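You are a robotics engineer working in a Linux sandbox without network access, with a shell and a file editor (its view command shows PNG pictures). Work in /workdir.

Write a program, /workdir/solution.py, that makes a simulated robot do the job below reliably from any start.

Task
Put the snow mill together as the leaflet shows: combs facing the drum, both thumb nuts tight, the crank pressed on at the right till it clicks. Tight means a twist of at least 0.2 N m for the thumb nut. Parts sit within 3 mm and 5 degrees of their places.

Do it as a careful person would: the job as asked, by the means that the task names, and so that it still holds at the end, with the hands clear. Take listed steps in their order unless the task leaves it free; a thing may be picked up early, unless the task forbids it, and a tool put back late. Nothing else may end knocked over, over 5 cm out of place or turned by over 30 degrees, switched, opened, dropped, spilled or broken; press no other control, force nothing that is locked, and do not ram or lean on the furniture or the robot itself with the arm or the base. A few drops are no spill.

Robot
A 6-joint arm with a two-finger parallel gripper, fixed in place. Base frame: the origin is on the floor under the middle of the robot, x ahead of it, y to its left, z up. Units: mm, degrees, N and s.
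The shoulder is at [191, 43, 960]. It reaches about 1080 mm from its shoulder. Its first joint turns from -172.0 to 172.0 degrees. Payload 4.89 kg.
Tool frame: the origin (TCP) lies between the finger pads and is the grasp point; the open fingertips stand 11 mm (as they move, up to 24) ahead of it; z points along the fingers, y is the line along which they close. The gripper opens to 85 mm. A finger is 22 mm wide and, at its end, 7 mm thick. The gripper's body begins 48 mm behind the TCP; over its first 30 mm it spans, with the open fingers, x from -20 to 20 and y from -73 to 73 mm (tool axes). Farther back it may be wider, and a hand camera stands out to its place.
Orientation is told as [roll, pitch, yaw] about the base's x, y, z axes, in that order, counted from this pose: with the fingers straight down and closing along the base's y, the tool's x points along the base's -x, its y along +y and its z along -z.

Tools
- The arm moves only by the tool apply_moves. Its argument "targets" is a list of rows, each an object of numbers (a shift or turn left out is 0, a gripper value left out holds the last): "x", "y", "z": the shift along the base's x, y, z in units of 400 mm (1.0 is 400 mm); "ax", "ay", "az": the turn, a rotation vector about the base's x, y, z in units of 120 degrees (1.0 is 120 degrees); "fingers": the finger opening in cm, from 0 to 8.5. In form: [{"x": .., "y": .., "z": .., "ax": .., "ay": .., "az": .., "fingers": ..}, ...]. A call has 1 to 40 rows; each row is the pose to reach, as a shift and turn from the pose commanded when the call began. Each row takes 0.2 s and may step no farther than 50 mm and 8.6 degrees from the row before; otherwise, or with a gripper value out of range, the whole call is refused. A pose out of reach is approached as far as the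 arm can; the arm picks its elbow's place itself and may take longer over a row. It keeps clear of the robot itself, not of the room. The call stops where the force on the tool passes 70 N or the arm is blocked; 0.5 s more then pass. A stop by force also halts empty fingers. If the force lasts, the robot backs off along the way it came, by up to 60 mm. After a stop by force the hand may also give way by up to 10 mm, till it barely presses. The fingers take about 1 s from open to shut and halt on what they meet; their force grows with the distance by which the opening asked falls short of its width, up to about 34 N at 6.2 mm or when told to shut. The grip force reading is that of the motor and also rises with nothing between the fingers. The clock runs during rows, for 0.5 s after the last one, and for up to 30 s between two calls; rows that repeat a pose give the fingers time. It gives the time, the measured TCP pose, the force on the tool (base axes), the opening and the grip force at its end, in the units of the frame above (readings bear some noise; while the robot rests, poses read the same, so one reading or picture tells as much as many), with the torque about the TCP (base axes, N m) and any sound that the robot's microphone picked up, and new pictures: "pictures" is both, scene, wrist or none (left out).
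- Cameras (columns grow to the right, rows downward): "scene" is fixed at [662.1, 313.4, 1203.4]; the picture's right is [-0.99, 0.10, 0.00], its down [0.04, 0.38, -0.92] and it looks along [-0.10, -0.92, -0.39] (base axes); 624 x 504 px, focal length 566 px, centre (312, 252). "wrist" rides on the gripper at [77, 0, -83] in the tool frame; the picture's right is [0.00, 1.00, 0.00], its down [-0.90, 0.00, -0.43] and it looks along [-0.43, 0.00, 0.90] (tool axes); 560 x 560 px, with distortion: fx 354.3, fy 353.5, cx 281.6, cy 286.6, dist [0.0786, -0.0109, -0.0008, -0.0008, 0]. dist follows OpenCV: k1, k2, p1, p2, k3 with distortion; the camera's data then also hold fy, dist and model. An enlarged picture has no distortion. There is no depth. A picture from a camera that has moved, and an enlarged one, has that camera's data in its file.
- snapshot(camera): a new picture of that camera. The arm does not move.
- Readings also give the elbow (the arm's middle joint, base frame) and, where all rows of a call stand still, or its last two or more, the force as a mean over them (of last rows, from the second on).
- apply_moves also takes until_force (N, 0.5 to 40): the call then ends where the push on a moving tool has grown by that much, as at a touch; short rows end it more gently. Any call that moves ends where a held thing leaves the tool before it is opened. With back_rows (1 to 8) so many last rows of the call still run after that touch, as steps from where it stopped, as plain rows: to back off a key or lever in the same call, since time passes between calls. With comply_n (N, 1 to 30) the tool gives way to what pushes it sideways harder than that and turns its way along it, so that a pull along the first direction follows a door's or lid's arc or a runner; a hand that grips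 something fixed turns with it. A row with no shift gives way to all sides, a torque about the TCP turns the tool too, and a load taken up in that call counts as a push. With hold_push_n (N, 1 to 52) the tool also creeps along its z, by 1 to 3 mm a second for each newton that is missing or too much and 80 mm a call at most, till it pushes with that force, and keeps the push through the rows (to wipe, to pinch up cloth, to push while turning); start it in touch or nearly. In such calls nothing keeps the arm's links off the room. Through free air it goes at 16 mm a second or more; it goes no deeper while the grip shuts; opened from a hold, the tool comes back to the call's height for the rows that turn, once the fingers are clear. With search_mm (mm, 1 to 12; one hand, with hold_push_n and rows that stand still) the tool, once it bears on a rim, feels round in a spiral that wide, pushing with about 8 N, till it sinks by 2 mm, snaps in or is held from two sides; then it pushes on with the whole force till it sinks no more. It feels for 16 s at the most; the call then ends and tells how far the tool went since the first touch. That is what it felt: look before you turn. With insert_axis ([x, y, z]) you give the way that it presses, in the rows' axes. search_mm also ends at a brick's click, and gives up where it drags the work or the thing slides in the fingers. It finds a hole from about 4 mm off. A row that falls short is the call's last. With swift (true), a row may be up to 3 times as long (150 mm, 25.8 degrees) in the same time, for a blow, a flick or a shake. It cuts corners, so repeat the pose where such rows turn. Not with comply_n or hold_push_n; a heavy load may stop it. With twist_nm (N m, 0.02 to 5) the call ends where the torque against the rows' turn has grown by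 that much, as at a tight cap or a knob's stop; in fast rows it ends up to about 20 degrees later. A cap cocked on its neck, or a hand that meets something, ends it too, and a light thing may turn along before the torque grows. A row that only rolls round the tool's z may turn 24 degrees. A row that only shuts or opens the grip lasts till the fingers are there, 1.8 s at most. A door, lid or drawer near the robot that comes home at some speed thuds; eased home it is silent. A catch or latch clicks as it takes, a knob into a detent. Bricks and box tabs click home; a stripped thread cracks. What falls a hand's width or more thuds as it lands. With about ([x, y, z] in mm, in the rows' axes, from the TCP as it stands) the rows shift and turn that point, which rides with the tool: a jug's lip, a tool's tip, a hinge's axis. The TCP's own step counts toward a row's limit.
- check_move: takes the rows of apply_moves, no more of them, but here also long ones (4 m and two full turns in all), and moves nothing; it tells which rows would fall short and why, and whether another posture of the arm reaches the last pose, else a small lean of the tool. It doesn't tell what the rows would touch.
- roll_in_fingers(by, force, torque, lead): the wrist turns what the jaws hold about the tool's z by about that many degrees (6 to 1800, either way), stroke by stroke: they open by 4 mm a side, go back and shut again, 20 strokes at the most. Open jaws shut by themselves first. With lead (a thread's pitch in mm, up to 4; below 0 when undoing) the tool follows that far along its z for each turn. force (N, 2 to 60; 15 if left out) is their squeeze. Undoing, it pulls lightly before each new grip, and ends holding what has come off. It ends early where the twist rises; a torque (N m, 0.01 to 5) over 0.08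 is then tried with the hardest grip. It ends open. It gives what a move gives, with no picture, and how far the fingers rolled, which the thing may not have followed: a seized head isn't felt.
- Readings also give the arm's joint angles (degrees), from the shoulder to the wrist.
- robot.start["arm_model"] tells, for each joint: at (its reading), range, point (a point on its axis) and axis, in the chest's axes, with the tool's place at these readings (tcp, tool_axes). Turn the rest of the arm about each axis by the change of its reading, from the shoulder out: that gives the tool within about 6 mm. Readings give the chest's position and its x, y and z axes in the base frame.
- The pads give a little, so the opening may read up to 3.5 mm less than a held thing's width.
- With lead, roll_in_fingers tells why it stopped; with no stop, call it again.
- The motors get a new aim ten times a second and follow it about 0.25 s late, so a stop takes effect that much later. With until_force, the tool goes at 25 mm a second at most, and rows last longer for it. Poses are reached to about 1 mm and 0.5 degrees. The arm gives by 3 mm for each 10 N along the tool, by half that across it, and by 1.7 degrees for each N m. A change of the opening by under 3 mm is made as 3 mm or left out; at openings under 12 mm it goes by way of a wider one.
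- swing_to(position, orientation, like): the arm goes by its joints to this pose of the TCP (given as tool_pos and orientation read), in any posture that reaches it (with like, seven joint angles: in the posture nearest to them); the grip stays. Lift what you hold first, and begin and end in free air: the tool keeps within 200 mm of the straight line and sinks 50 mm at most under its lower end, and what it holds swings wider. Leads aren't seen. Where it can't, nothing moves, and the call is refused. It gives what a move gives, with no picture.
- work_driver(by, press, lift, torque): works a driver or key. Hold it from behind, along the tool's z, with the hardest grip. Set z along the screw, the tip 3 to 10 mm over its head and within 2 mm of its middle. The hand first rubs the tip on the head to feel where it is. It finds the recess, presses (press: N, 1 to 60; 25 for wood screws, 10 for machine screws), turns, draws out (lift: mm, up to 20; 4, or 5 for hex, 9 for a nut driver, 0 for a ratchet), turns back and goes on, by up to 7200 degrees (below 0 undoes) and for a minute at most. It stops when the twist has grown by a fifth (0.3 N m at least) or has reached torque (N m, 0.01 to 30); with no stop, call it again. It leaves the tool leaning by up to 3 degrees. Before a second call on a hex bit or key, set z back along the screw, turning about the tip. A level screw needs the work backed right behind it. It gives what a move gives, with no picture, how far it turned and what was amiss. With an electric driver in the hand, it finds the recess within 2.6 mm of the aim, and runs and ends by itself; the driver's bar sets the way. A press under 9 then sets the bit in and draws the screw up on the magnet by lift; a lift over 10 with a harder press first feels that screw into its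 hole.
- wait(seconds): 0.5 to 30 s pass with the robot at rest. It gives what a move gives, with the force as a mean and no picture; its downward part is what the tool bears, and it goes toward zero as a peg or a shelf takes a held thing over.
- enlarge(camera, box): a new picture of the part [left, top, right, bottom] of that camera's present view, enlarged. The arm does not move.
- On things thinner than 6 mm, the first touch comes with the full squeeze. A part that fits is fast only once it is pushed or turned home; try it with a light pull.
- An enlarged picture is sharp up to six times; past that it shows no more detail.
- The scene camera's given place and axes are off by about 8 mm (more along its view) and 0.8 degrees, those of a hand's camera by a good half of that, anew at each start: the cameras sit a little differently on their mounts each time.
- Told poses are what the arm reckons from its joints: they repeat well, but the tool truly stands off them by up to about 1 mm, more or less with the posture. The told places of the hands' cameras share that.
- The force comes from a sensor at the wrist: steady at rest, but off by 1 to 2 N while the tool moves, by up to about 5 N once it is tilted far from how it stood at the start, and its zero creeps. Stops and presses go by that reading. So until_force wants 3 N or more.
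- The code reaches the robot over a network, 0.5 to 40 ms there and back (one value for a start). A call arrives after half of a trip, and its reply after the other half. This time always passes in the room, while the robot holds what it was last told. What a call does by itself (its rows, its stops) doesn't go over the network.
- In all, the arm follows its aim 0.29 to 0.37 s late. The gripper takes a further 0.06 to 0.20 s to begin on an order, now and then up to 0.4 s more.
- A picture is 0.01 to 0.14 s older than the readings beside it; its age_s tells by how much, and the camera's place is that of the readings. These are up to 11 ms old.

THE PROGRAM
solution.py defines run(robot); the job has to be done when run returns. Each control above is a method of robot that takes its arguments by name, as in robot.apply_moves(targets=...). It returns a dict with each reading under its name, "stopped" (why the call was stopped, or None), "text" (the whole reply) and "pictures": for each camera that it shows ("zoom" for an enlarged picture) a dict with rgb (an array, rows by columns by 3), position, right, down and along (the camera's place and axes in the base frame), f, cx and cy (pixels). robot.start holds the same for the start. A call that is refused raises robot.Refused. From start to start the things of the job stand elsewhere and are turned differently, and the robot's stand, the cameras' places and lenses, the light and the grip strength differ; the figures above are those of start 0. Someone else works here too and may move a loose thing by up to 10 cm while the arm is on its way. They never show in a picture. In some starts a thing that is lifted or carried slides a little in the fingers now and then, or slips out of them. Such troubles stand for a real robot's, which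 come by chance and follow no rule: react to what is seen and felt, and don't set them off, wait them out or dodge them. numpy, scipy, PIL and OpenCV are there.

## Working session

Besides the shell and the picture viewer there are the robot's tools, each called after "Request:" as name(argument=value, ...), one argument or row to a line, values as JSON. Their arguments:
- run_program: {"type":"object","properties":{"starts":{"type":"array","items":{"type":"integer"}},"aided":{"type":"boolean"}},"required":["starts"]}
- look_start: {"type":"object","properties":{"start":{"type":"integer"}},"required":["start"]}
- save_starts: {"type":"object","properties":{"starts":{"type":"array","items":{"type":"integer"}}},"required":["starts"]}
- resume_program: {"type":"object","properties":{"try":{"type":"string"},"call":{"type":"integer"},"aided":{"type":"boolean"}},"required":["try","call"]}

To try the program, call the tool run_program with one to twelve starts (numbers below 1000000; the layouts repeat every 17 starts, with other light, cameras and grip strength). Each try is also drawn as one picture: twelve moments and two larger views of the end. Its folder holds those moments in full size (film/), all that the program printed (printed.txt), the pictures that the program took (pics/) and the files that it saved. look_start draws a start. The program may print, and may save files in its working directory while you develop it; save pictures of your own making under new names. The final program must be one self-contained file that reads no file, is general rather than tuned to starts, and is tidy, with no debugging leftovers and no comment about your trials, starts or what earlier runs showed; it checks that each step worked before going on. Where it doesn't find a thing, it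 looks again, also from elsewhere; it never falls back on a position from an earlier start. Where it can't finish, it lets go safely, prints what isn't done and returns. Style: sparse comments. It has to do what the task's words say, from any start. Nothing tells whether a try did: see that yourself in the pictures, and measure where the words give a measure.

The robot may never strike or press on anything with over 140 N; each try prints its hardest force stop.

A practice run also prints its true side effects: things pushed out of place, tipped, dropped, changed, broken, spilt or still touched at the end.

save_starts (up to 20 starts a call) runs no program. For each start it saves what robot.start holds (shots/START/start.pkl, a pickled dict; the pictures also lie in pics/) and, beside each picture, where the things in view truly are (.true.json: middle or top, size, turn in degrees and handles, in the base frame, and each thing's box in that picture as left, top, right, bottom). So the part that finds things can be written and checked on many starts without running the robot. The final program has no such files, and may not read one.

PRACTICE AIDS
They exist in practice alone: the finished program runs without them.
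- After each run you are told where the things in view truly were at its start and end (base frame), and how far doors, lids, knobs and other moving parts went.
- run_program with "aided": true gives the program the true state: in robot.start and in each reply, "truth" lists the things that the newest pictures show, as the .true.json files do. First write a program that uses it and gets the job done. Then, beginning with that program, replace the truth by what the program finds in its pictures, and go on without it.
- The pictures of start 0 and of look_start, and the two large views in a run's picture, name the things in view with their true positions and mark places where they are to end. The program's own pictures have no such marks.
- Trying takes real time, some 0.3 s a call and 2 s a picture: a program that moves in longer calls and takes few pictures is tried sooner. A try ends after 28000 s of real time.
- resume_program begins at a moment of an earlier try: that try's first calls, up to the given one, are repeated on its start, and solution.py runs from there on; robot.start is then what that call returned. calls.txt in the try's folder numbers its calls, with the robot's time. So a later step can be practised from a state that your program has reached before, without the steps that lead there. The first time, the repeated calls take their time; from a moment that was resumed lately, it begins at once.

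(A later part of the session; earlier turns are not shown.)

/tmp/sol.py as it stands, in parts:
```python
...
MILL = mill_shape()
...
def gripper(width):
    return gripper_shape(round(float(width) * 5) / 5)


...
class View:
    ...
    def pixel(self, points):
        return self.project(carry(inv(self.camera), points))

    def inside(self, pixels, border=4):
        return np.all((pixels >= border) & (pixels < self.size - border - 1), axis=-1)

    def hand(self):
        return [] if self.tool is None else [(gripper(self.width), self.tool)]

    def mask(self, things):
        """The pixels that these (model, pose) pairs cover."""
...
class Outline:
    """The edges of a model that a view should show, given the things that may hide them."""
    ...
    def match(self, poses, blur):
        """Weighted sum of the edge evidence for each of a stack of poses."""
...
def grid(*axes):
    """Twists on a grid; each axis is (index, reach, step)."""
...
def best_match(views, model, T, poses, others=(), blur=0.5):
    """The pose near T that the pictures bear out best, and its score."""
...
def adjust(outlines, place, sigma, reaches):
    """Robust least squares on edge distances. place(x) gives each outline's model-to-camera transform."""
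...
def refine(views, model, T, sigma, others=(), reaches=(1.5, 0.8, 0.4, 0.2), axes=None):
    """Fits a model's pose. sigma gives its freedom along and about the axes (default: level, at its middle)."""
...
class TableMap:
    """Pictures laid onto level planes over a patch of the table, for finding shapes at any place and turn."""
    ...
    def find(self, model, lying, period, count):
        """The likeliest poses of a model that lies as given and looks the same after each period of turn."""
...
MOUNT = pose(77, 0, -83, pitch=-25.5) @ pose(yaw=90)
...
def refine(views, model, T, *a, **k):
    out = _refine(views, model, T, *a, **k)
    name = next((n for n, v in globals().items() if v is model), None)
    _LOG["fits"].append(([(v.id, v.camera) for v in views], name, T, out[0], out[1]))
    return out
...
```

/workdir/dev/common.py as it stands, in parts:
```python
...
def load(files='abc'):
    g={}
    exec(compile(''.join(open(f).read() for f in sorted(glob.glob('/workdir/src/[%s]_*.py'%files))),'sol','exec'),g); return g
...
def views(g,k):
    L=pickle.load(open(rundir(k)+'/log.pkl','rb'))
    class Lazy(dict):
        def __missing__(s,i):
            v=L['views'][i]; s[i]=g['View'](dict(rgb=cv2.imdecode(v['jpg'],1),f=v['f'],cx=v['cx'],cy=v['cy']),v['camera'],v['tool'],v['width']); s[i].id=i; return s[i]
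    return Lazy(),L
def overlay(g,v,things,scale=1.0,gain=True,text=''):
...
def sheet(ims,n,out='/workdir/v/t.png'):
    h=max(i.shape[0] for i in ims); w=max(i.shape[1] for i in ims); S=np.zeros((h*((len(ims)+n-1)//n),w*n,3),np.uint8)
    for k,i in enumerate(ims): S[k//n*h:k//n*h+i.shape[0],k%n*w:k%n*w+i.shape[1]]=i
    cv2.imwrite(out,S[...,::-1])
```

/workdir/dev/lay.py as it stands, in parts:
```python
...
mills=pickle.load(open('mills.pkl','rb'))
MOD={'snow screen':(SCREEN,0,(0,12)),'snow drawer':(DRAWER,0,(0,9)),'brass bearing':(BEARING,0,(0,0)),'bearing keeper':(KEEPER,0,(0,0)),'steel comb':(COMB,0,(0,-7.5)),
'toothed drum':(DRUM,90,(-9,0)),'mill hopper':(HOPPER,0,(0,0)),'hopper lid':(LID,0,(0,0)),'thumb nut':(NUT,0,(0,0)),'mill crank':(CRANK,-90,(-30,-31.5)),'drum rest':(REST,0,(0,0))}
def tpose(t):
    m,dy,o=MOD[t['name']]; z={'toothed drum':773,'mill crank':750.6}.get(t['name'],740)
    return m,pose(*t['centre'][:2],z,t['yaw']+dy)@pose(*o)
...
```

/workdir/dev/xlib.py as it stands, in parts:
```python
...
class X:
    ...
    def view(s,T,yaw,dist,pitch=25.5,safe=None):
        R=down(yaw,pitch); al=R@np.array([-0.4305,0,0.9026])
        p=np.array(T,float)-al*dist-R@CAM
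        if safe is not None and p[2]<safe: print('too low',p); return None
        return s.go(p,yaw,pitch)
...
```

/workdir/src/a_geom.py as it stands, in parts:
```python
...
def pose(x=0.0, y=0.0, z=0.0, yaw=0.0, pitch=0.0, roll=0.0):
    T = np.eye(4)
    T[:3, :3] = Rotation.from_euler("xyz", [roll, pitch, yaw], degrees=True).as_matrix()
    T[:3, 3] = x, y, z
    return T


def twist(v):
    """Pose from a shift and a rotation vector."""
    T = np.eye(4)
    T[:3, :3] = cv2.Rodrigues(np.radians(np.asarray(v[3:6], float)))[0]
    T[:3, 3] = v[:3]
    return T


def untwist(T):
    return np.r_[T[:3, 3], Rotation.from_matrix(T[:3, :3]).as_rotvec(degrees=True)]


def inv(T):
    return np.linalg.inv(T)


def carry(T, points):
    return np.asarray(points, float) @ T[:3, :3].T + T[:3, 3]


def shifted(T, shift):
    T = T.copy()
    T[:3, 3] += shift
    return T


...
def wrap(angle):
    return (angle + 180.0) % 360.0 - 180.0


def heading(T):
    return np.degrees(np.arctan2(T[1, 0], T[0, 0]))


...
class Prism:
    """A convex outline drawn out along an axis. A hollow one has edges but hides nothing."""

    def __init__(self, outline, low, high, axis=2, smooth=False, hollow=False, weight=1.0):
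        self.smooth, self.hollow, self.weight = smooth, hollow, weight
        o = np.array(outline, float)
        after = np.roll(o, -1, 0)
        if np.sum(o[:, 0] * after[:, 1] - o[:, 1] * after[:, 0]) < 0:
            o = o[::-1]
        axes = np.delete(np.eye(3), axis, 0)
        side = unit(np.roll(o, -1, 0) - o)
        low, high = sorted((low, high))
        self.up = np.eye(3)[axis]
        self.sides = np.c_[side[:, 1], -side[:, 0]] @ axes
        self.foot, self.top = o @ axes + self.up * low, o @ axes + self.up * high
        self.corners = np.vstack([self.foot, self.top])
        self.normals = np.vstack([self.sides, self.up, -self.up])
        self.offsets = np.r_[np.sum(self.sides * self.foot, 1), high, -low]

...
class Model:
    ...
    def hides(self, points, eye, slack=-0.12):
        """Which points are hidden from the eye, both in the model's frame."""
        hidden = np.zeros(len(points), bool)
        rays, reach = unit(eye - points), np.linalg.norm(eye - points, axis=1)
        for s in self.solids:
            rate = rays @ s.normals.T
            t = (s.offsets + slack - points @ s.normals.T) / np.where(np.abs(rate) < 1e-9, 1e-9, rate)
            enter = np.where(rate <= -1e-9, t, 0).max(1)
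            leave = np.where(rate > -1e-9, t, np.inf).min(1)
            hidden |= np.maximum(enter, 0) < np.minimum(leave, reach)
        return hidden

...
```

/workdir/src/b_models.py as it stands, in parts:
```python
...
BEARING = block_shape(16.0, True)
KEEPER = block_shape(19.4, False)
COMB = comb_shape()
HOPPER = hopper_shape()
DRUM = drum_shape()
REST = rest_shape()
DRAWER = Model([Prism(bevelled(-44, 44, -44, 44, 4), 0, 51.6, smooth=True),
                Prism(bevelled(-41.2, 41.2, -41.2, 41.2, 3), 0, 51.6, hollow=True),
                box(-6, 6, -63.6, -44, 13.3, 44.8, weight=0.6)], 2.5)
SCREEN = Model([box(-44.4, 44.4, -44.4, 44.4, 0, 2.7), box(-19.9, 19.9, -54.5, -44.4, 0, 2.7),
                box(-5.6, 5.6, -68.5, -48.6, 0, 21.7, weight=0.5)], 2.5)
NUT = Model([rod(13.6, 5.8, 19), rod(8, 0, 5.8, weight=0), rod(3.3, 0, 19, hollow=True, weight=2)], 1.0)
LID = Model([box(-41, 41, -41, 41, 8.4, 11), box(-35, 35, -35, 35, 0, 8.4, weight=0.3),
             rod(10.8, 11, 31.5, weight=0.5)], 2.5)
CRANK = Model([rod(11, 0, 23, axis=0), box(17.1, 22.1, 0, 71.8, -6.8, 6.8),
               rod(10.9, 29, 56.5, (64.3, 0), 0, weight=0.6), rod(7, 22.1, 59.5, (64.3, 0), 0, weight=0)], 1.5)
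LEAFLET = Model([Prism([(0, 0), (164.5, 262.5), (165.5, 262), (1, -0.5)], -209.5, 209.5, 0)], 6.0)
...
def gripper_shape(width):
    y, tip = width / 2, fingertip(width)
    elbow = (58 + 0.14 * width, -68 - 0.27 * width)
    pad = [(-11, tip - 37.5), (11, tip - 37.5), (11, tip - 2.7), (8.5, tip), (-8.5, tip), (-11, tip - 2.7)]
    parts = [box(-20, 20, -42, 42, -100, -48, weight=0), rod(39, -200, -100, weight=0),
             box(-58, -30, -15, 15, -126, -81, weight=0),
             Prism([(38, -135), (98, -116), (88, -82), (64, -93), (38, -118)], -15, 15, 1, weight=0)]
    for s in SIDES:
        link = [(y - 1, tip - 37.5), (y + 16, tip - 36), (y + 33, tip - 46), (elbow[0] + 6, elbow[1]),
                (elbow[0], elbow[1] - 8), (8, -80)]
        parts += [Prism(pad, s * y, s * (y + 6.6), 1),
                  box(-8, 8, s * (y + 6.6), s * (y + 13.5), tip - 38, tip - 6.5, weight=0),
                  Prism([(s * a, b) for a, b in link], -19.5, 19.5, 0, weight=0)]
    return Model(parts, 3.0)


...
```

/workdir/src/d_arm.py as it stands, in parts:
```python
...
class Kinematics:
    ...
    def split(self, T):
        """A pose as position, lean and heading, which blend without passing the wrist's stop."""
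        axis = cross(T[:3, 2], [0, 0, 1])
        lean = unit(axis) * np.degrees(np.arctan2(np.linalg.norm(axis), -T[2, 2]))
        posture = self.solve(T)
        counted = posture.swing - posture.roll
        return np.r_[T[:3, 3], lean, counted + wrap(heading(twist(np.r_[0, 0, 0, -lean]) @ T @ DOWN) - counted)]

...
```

```bash
cd /workdir/dev; cat > t5.py <<'E'
from common import *
g=load('abcde'); globals().update(g)
from scipy.optimize import least_squares
def sighting(view,model,T,hand=True):
    """Where a model stands before the camera, by this picture alone."""
    axes=shifted(view.camera,carry(T,model.middle)-view.camera[:3,3])
    for search,blur in ((grid((0,14,2),(1,14,2),(2,12,4)),1.5),(grid((0,2,1),(1,2,1),(2,4,2),(5,2,1)),.6)):
        T=best_match([view],model,T,axes@search@inv(axes)@T,blur=blur)[0]
    return refine([view],model,T,[2,2,3,.8,.8,.8],reaches=(2,1.5,1,.6,.3),axes=axes)
def calibrate(views,pads,mill,mount):
    for v in views+pads: v.camera=v.tool@mount
    seen=[(v.tool,inv(v.camera)@T,s) for v in views for T,s in [sighting(v,MILL,mill)]]
    print('   ',np.array([s[2] for s in seen]))
    sigma=np.array([4,4,4,.8,.8,.8,8,8,10,.12,.12,1.5]); marks=MILL.corners[::25]
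    def misfit(x):
        return np.r_[np.ravel([(carry(tool@mount@twist(x[:6])@T,marks)-carry(mill@twist(x[6:]),marks))*s for tool,T,s in seen]),x/sigma]
    x=least_squares(misfit,np.zeros(12),loss='soft_l1').x
    mount,mill=mount@twist(x[:6]),mill@twist(x[6:])
    for v in views+pads: v.camera=v.tool@mount
    lifts=np.arange(-10,10.1,.5)
    scores=sum(Outline(v,gripper(v.width),v.tool,hand=False).match(np.array([v.tool@pose(z=z) for z in lifts]),.4) for v in pads)
    lift=lifts[np.argmax(scores)]; print('    lift',lift)
    mount,mill=pose(z=-lift)@mount,shifted(mill,[0,0,lift])
    for v in views+pads: v.camera=v.tool@mount
    for reaches in ((1.5,1,.7),(.7,.4,.2)):
        outlines=[Outline(v,MILL,mill) for v in views]+[Outline(v,gripper(v.width),v.tool,hand=False) for v in pads]
        n=len(views); tools=[inv(v.tool) for v in views]; middle=mill@pose(0,0,100); rest=inv(middle)@mill
        def place(x):
            eye=inv(mount@twist(x[:6])); M=middle@twist(x[6:12])@rest
            return [eye@t@shifted(M,d) for t,d in zip(tools,x[13:].reshape(-1,3))]+[eye@np.diag([1,1+x[12]/100,1,1])]*len(pads)
        x,su=adjust(outlines,place,[2,2,2,.5,.5,.5,2,2,2,.1,.1,.5,.5]+[.2]*3*n,reaches)
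        mount=mount@twist(x[:6]); mill=middle@twist(x[6:12])@rest
        for v in views+pads: v.camera=v.tool@mount
    return mill,mount,su,x
if __name__=='__main__':
  out={}; ims=[]
  for k in ['008_start4','008_start1']+['009_start%d'%s for s in (0,2,3,6,7,12,13,15)]:
    V,L=views(g,k); mill=[f for f in L['fits'] if f[1]=='MILL' and f[0][0][0]==1]; mill=max(mill,key=lambda f:f[4])[3]
    t=time.time()
    M,mt,su,x=calibrate([V[i] for i in range(2,8)],[V[i] for i in (8,9,10)],mill,MOUNT)
    print(k,untwist(M),untwist(inv(MOUNT)@mt),round(su,2),round(x[12],2),np.abs(x[13:]).max().round(2),round(time.time()-t,1)); out[k]=M,mt
    if k[-2:] in('t4','t2'): ims+=[overlay(g,V[i],[(MILL,M)] if i<8 else [(gripper(V[i].width),V[i].tool)]) for i in (2,5,8)]
  pickle.dump(out,open('cal.pkl','wb')); sheet(ims,3)
E
python t5.py
```

```text
    [0.76 0.76 0.75 0.75 0.77 0.77]
    lift -6.0
008_start4 [ 553.45 -682.78  738.41    0.07    0.16 -134.93] [-1.68 -0.39  6.37  0.07  0.32  0.18] 0.77 0.55 0.22 1.5
    [0.79 0.76 0.83 0.77 0.79 0.78]
    lift 1.0
008_start1 [ 378.14 -647.22  739.37    0.02    0.02 -135.02] [-0.08  0.53 -1.09  0.04 -0.06  0.03] 0.8 0.49 0.27 1.4
    [0.77 0.78 0.73 0.78 0.82 0.79]
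    lift -3.0
009_start0 [ 589.44 -575.99  738.3     0.01    0.24 -134.99] [ 1.25  3.86  4.03  0.11 -0.16 -0.12] 0.79 0.77 0.25 1.3
    [0.8  0.77 0.8  0.75 0.74 0.79]
    lift 8.0
009_start2 [ 485.02 -540.21  739.95    0.06    0.02 -135.18] [ 1.17 -3.21 -9.19  0.35 -0.26 -0.15] 0.0 0.0 0.0 0.9
    [0.8  0.77 0.8  0.75 0.74 0.75]
    lift 1.0
009_start3 [ 519.89 -576.07  739.13    0.09    0.06 -134.95] [ 2.31 -3.32 -2.33  0.29  0.16  0.15] 0.77 0.57 0.23 1.3
    [0.76 0.79 0.77 0.79 0.76 0.78]
    lift -3.0
009_start6 [ 590.83 -434.92  739.36    0.13   -0.04 -134.93] [ 0.52  4.33  4.23  0.43  0.06 -0.24] 0.79 0.36 0.31 1.3
    [0.79 0.75 0.79 0.76 0.75 0.77]
    lift 2.0
009_start7 [ 520.19 -647.23  739.06    0.12   -0.03 -134.81] [ 0.42  2.15 -1.46  0.06 -0.03  0.36] 0.78 0.45 0.22 1.4
    [0.77 0.78 0.77 0.83 0.76 0.81]
    lift 0.0
009_start12 [ 661.2  -575.93  738.95    0.09    0.08 -134.85] [ 1.84  4.34  1.02  0.57 -0.09 -0.03] 0.8 0.63 0.14 1.3
    [0.78 0.78 0.77 0.79 0.79 0.8 ]
    lift 0.0
009_start13 [ 555.33 -540.76  739.37    0.08    0.04 -134.96] [ 1.01  2.08  0.41 -0.35 -0.37  0.28] 0.81 0.75 0.27 1.3
    [0.73 0.75 0.72 0.8  0.77 0.78]
    lift -3.0
009_start15 [ 343.1  -590.28  739.17   -0.04   -0.    134.91] [ 1.48  2.48  3.75  0.49 -0.22  0.11] 0.77 0.43 0.18 1.3
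```

View /workdir/v/t.png

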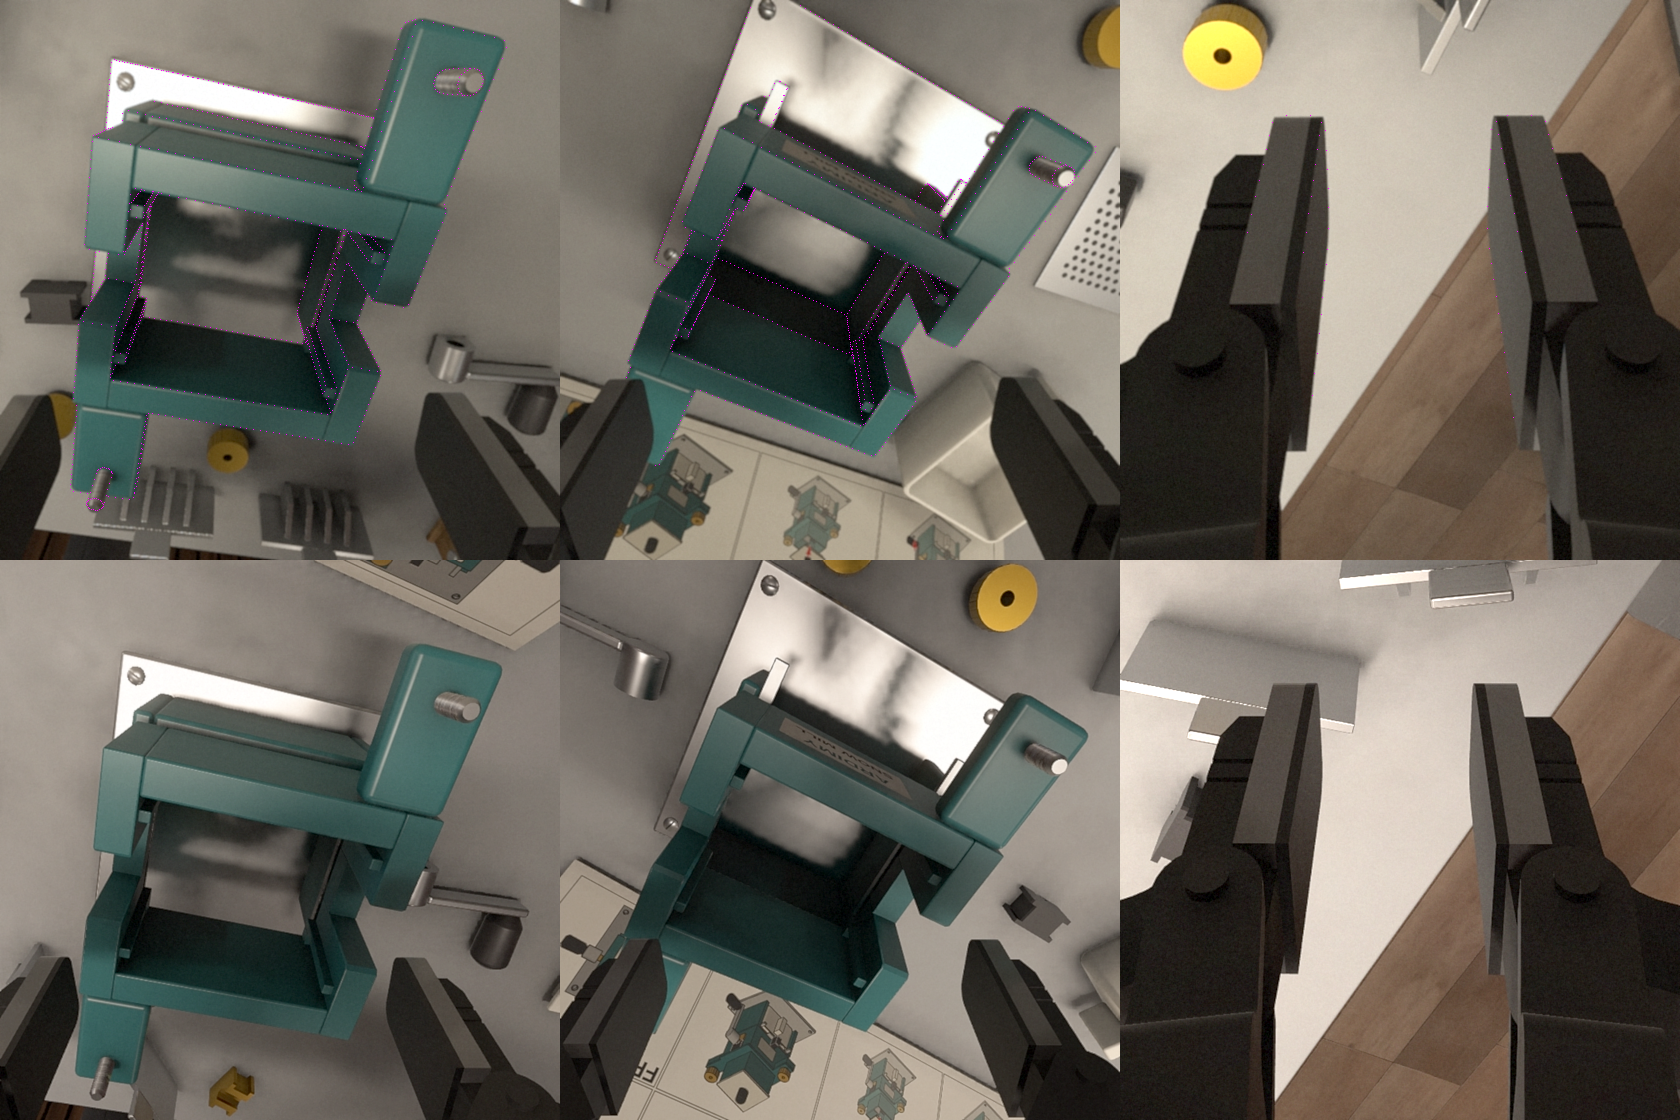

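```bash
cd /workdir; python - <<'E'
s=open('src/b_models.py').read()
s=s.replace("Prism([(38, -135), (98, -116), (88, -82), (64, -93), (38, -118)], -15, 15, 1, weight=0)]","Prism([(38, -135), (98, -116), (88, -82), (64, -93), (38, -118)], -15, 15, 1, weight=0, clear=True)]")
open('src/b_models.py','w').write(s)
s=open('src/a_geom.py').read()
s=s.replace('''A hollow one has edges but hides nothing."""''','''A hollow one is edges only, a clear one hides nothing."""''')
s=s.replace("hollow=False, weight=1.0):\n        self.smooth, self.hollow, self.weight = smooth, hollow, weight","hollow=False, clear=False, weight=1.0):\n        self.smooth, self.hollow, self.clear, self.weight = smooth, hollow, clear, weight")
s=s.replace("        for s in self.solids:\n            rate","        for s in (s for s in self.solids if not s.clear):\n            rate")
open('src/a_geom.py','w').write(s)
E
cd dev; sed -i 's/np.arange(-10,10.1,.5)/np.arange(-15,15.1,.5)/' t5.py; python t5.py | grep start2
cat > truth.py <<'E'
import json,glob
from lay import MOD,tpose
def truth(s):
    th={}
    for c in ('scene','wrist'):
        for t in json.load(open(f'/workdir/shots/{s%17}/pics/000_{c}.true.json'))['things']: th[(t['name'],tuple(t['centre']))]=t
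    return [(t['name'],tpose(t)[1]) for t in th.values() if t['name'] in MOD]
E
cat > t6.py <<'E'
from common import *
g=load('abcde'); globals().update(g)
from truth import truth
cal=pickle.load(open('cal.pkl','rb'))
K=[('mill hopper',HOPPER,np.eye(4),180,1),('snow drawer',DRAWER,np.eye(4),360,1),('hopper lid',LID,np.eye(4),90,1),('snow screen',SCREEN,np.eye(4),360,1),('drum rest',REST,np.eye(4),180,1),('toothed drum',DRUM,pose(z=33),360,1),
('mill crank',CRANK,pose(z=10.6,pitch=-2.35,roll=-1.1),360,1),('steel comb',COMB,np.eye(4),360,2),('thumb nut',NUT,np.eye(4),8,2),('brass bearing',BEARING,np.eye(4),180,2),('bearing keeper',KEEPER,np.eye(4),180,2)]
def yellow(views,model,T,others):
    px=np.vstack([v.image[(v.mask([(model,T)])>v.mask(others+v.hand()))] for v in views])
    return np.mean((px[:,1]-px[:,2])/(px[:,1]+px[:,2]+20)>.17) if len(px) else 0
for k in sys.argv[1:] or cal:
    M,mt=cal[k]; V,L=views(g,k); s=int(k.split('start')[1]); vs=[V[i] for i in [1]+list(range(11,17))]
    for v in vs: v.camera=v.tool@mt
    leaf=[f for f in L['fits'] if f[1]=='LEAFLET'][-1][3]
    t=time.time(); known=[(MILL,M),(LEAFLET,leaf)]; tm=TableMap(vs,M,(-450,420),(-330,230),known); tr=truth(s); print(k)
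    for name,model,lying,period,n in K:
        R=[]
        for T in tm.find(model,lying,period,5+n*2):
            c=pose(*carry(T,model.middle)); T,sc=best_match(vs,model,T,c@grid((0,2,1),(1,2,1),(5,4,2))@inv(c)@T,known,.8)
            if sc>.15: 
                T,su=refine(vs,model,T,[1.5,1.5,.3,.05,.05,3],known,(1.5,.8,.4)); sc=best_match(vs,model,T,T[None],known,.5)[1]
            else: su=0
            d=min([(np.linalg.norm((T-U)[:2,3]),wrap((heading(T)-heading(U))*360/period)*period/360) for nm,U in tr if nm==name]+[(999,0)])
            R.append((sc,su,d,T))
        R.sort(key=lambda r:-r[0])
        print('  %-15s'%name,' '.join(('[%.2f %.2f %s%s]'%(sc,su,'%.1f %.0f'%d if d[0]<15 else 'X',' y%.1f'%yellow(vs,model,T,known) if model.radius<30 else '')) for sc,su,d,T in R[:n*2+1]))
        if model.radius>30: known+=[(model,r[3]) for r in R[:n]]
    print('  t',time.time()-t)
E
python t6.py 009_start13 009_start2 009_start6 008_start1
```

```text
009_start2 [ 484.95 -540.19  740.05   -0.01    0.05 -135.24] [ 1.34 -2.91 -9.3   0.41 -0.3  -0.14] 0.79 0.34 0.26 1.3
009_start13
  mill hopper     [0.82 0.86 0.2 0] [0.38 0.35 X] [0.26 0.31 X]
  snow drawer     [0.85 0.86 1.7 -0] [0.82 0.84 1.7 90] [0.82 0.83 1.7 180]
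  hopper lid      [0.94 0.81 0.5 0] [0.46 0.39 X] [0.46 0.67 X]
  snow screen     [0.78 0.84 0.6 -0] [0.67 0.74 0.7 -90] [0.66 0.74 0.7 180]
  drum rest       [0.57 0.76 X] [0.39 0.51 X] [0.32 0.35 X]
  toothed drum    [0.33 0.52 1.7 -1] [0.28 0.33 X] [0.18 0.51 X]
  mill crank      [0.59 0.59 0.7 1] [0.44 0.46 X] [0.44 0.42 X]
  steel comb      [0.51 0.71 0.4 0] [0.30 0.36 X] [0.20 0.30 X] [0.20 0.31 X] [0.16 0.30 X]
  thumb nut       [0.88 0.71 0.1 -1 y0.7] [0.88 0.41 X y0.0] [0.88 0.73 0.6 -1 y0.8] [0.61 0.57 X y0.0] [0.49 0.32 X y0.0]
  brass bearing   [0.54 0.73 0.7 -0 y0.8] [0.54 0.73 0.5 -0 y0.8] [0.40 0.51 X y0.0] [0.24 0.32 10.8 -1 y0.5] [0.15 0.38 X y0.0]
  bearing keeper  [0.60 0.67 0.8 0 y0.0] [0.57 0.61 0.7 -0 y0.0] [0.55 0.57 X y0.0] [0.46 0.56 X y0.8] [0.45 0.62 X y0.8]
  t 10.144981622695923
009_start2
  mill hopper     [0.68 0.59 0.3 -0] [0.30 0.33 X] [0.21 0.20 X]
  snow drawer     [0.81 0.68 1.7 -0] [0.78 0.66 1.7 90] [0.72 0.63 1.7 180]
  hopper lid      [0.82 0.50 0.8 0] [0.53 0.60 X] [0.40 0.41 X]
  snow screen     [0.88 0.97 0.4 -1] [0.69 0.80 0.4 89] [0.66 0.78 0.3 -91]
  drum rest       [0.49 0.70 X] [0.34 0.46 X] [0.33 0.38 X]
  toothed drum    [0.43 0.76 0.6 -0] [0.23 0.44 X] [0.17 0.38 X]
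  mill crank      [0.54 0.48 2.5 1] [0.41 0.44 X] [0.36 0.31 X]
  steel comb      [0.46 0.60 0.3 -0] [0.32 0.53 X] [0.31 0.50 X] [0.30 0.41 X] [0.24 0.52 X]
  thumb nut       [0.85 0.61 0.6 -0 y0.4] [0.83 0.63 1.1 -0 y0.9] [0.82 0.45 X y0.0] [0.41 0.48 X y0.2] [0.38 0.46 X y0.7]
  brass bearing   [0.61 0.73 1.1 -0 y0.4] [0.53 0.62 1.1 0 y0.9] [0.42 0.53 X y0.0] [0.35 0.41 10.4 -0 y0.2] [0.30 0.42 X y0.0]
  bearing keeper  [0.49 0.57 X y0.0] [0.49 0.64 0.7 2 y0.0] [0.48 0.64 X y0.3] [0.47 0.56 X y0.8] [0.45 0.51 1.3 -1 y0.0]
  t 9.468706846237183
009_start6
  mill hopper     [0.80 0.85 0.4 0] [0.41 0.40 X] [0.27 0.26 X]
  snow drawer     [0.88 0.76 1.1 -0] [0.84 0.74 1.1 90] [0.75 0.70 1.1 180]
  hopper lid      [0.91 0.61 0.8 0] [0.63 0.46 X] [0.59 0.38 X]
  snow screen     [0.77 0.54 X] [0.75 0.76 1.1 0] [0.68 0.70 1.0 90]
  drum rest       [0.59 0.83 0.5 0] [0.44 0.40 X] [0.35 0.60 6.6 0]
  toothed drum    [0.44 0.80 0.3 0] [0.22 0.27 X] [0.16 0.39 X]
  mill crank      [0.55 0.60 0.2 -0] [0.42 0.31 X] [0.39 0.42 X]
  steel comb      [0.58 0.70 0.7 -0] [0.51 0.74 0.5 0] [0.45 0.54 13.4 -1] [0.38 0.45 11.3 1] [0.22 0.25 X]
  thumb nut       [0.89 0.79 0.2 -2 y0.8] [0.87 0.68 0.7 -2 y0.6] [0.83 0.34 X y0.0] [0.51 0.40 X y0.0] [0.46 0.45 X y0.0]
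  brass bearing   [0.60 0.75 0.4 0 y0.9] [0.56 0.75 0.8 1 y0.9] [0.41 0.51 X y0.0] [0.41 0.69 X y0.0] [0.27 0.39 X y0.0]
  bearing keeper  [0.53 0.60 X y0.8] [0.52 0.79 0.3 0 y0.0] [0.52 0.73 0.7 -0 y0.0] [0.49 0.69 X y0.8] [0.25 0.47 X y0.0]
  t 10.244624614715576
008_start1
  mill hopper     [0.75 0.78 1.1 -0] [0.35 0.39 X] [0.25 0.35 X]
  snow drawer     [0.84 0.85 0.7 -0] [0.82 0.84 0.7 180] [0.80 0.81 0.7 -90]
  hopper lid      [0.92 0.73 0.6 0] [0.43 0.37 X] [0.39 0.47 X]
  snow screen     [0.78 0.70 0.1 0] [0.70 0.52 X] [0.64 0.62 0.1 90]
  drum rest       [0.51 0.75 0.5 -0] [0.40 0.39 X] [0.24 0.32 X]
  toothed drum    [0.21 0.39 X] [0.20 0.38 X] [0.20 0.35 X]
  mill crank      [0.53 0.59 0.8 -0] [0.33 0.31 X] [0.32 0.54 X]
  steel comb      [0.52 0.76 0.4 -0] [0.49 0.68 0.6 0] [0.39 0.56 14.3 -0] [0.34 0.52 13.7 -0] [0.28 0.45 13.5 0]
  thumb nut       [0.88 0.76 1.0 -4 y0.9] [0.88 0.78 0.3 2 y0.9] [0.85 0.40 X y0.0] [0.37 0.35 X y0.0] [0.33 0.38 X y0.0]
  brass bearing   [0.57 0.79 0.8 -0 y0.9] [0.55 0.85 1.0 -0 y0.9] [0.38 0.47 X y0.0] [0.25 0.36 X y0.1] [0.21 0.62 X y0.0]
  bearing keeper  [0.56 0.72 0.3 -0 y0.0] [0.48 0.64 X y0.8] [0.46 0.64 X y0.8] [0.27 0.38 7.3 -1 y0.0] [0.16 0.28 X y0.5]
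  t 10.454898834228516
```

```bash
cd /workdir/dev; cat > t7.py <<'E'
from common import *
g=load('abcde'); globals().update(g)
from truth import truth
cal=pickle.load(open('cal.pkl','rb')); ims=[]
for k,nm,model in (('009_start13','steel comb',COMB),('009_start2','steel comb',COMB),('008_start1','toothed drum',DRUM)):
    M,mt=cal[k]; V,L=views(g,k); s=int(k.split('start')[1]); vs=[V[i] for i in [1]+list(range(11,17))]
    for v in vs: v.camera=v.tool@mt
    for n,T in truth(s):
        if n!=nm: continue
        T=shifted(T,[0,0,M[2,3]-740]); T,su=refine(vs,model,T,[1.5,1.5,.3,.05,.05,3],[(MILL,M)],(1.5,.8,.4))
        print(k,su,[round(best_match([v],model,T,T[None],[(MILL,M)],.5)[1],2) for v in vs])
        for v in vs:
            c=v.pixel(carry(T,model.middle))
            if v.inside(c,10) and len(Outline(v,model,T,[(MILL,M)]).points)>20:
                h=int(70*v.f/np.linalg.norm(v.camera[:3,3]-T[:3,3])); im=np.pad(overlay(g,v,[(model,T)],2),((300,300),(300,300),(0,0))); c=np.int32(c*2)+300
                ims.append(cv2.resize(im[c[1]-2*h:c[1]+2*h,c[0]-2*h:c[0]+2*h],(330,330),interpolation=cv2.INTER_AREA))
sheet(ims,5)
E
python t7.py
```

```text
009_start13 0.7074898901493436 [0.47, 0.48, 0.66, 0.0, 0.53, 0.0, 0.0]
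009_start13 0.7345943292469979 [0.63, 0.42, 0.69, 0.0, 0.0, 0.0, 0.0]
009_start2 0.6603981235483497 [0.56, 0.41, 0.48, 0.0, 0.35, 0.0, 0.0]
009_start2 0.5701659911063583 [0.41, 0.38, 0.56, 0.0, 0.0, 0.0, 0.0]
008_start1 0.7566397846001514 [0.0, 0.45, 0.0, 0.0, 0.0, 0.0, 0.46]
```

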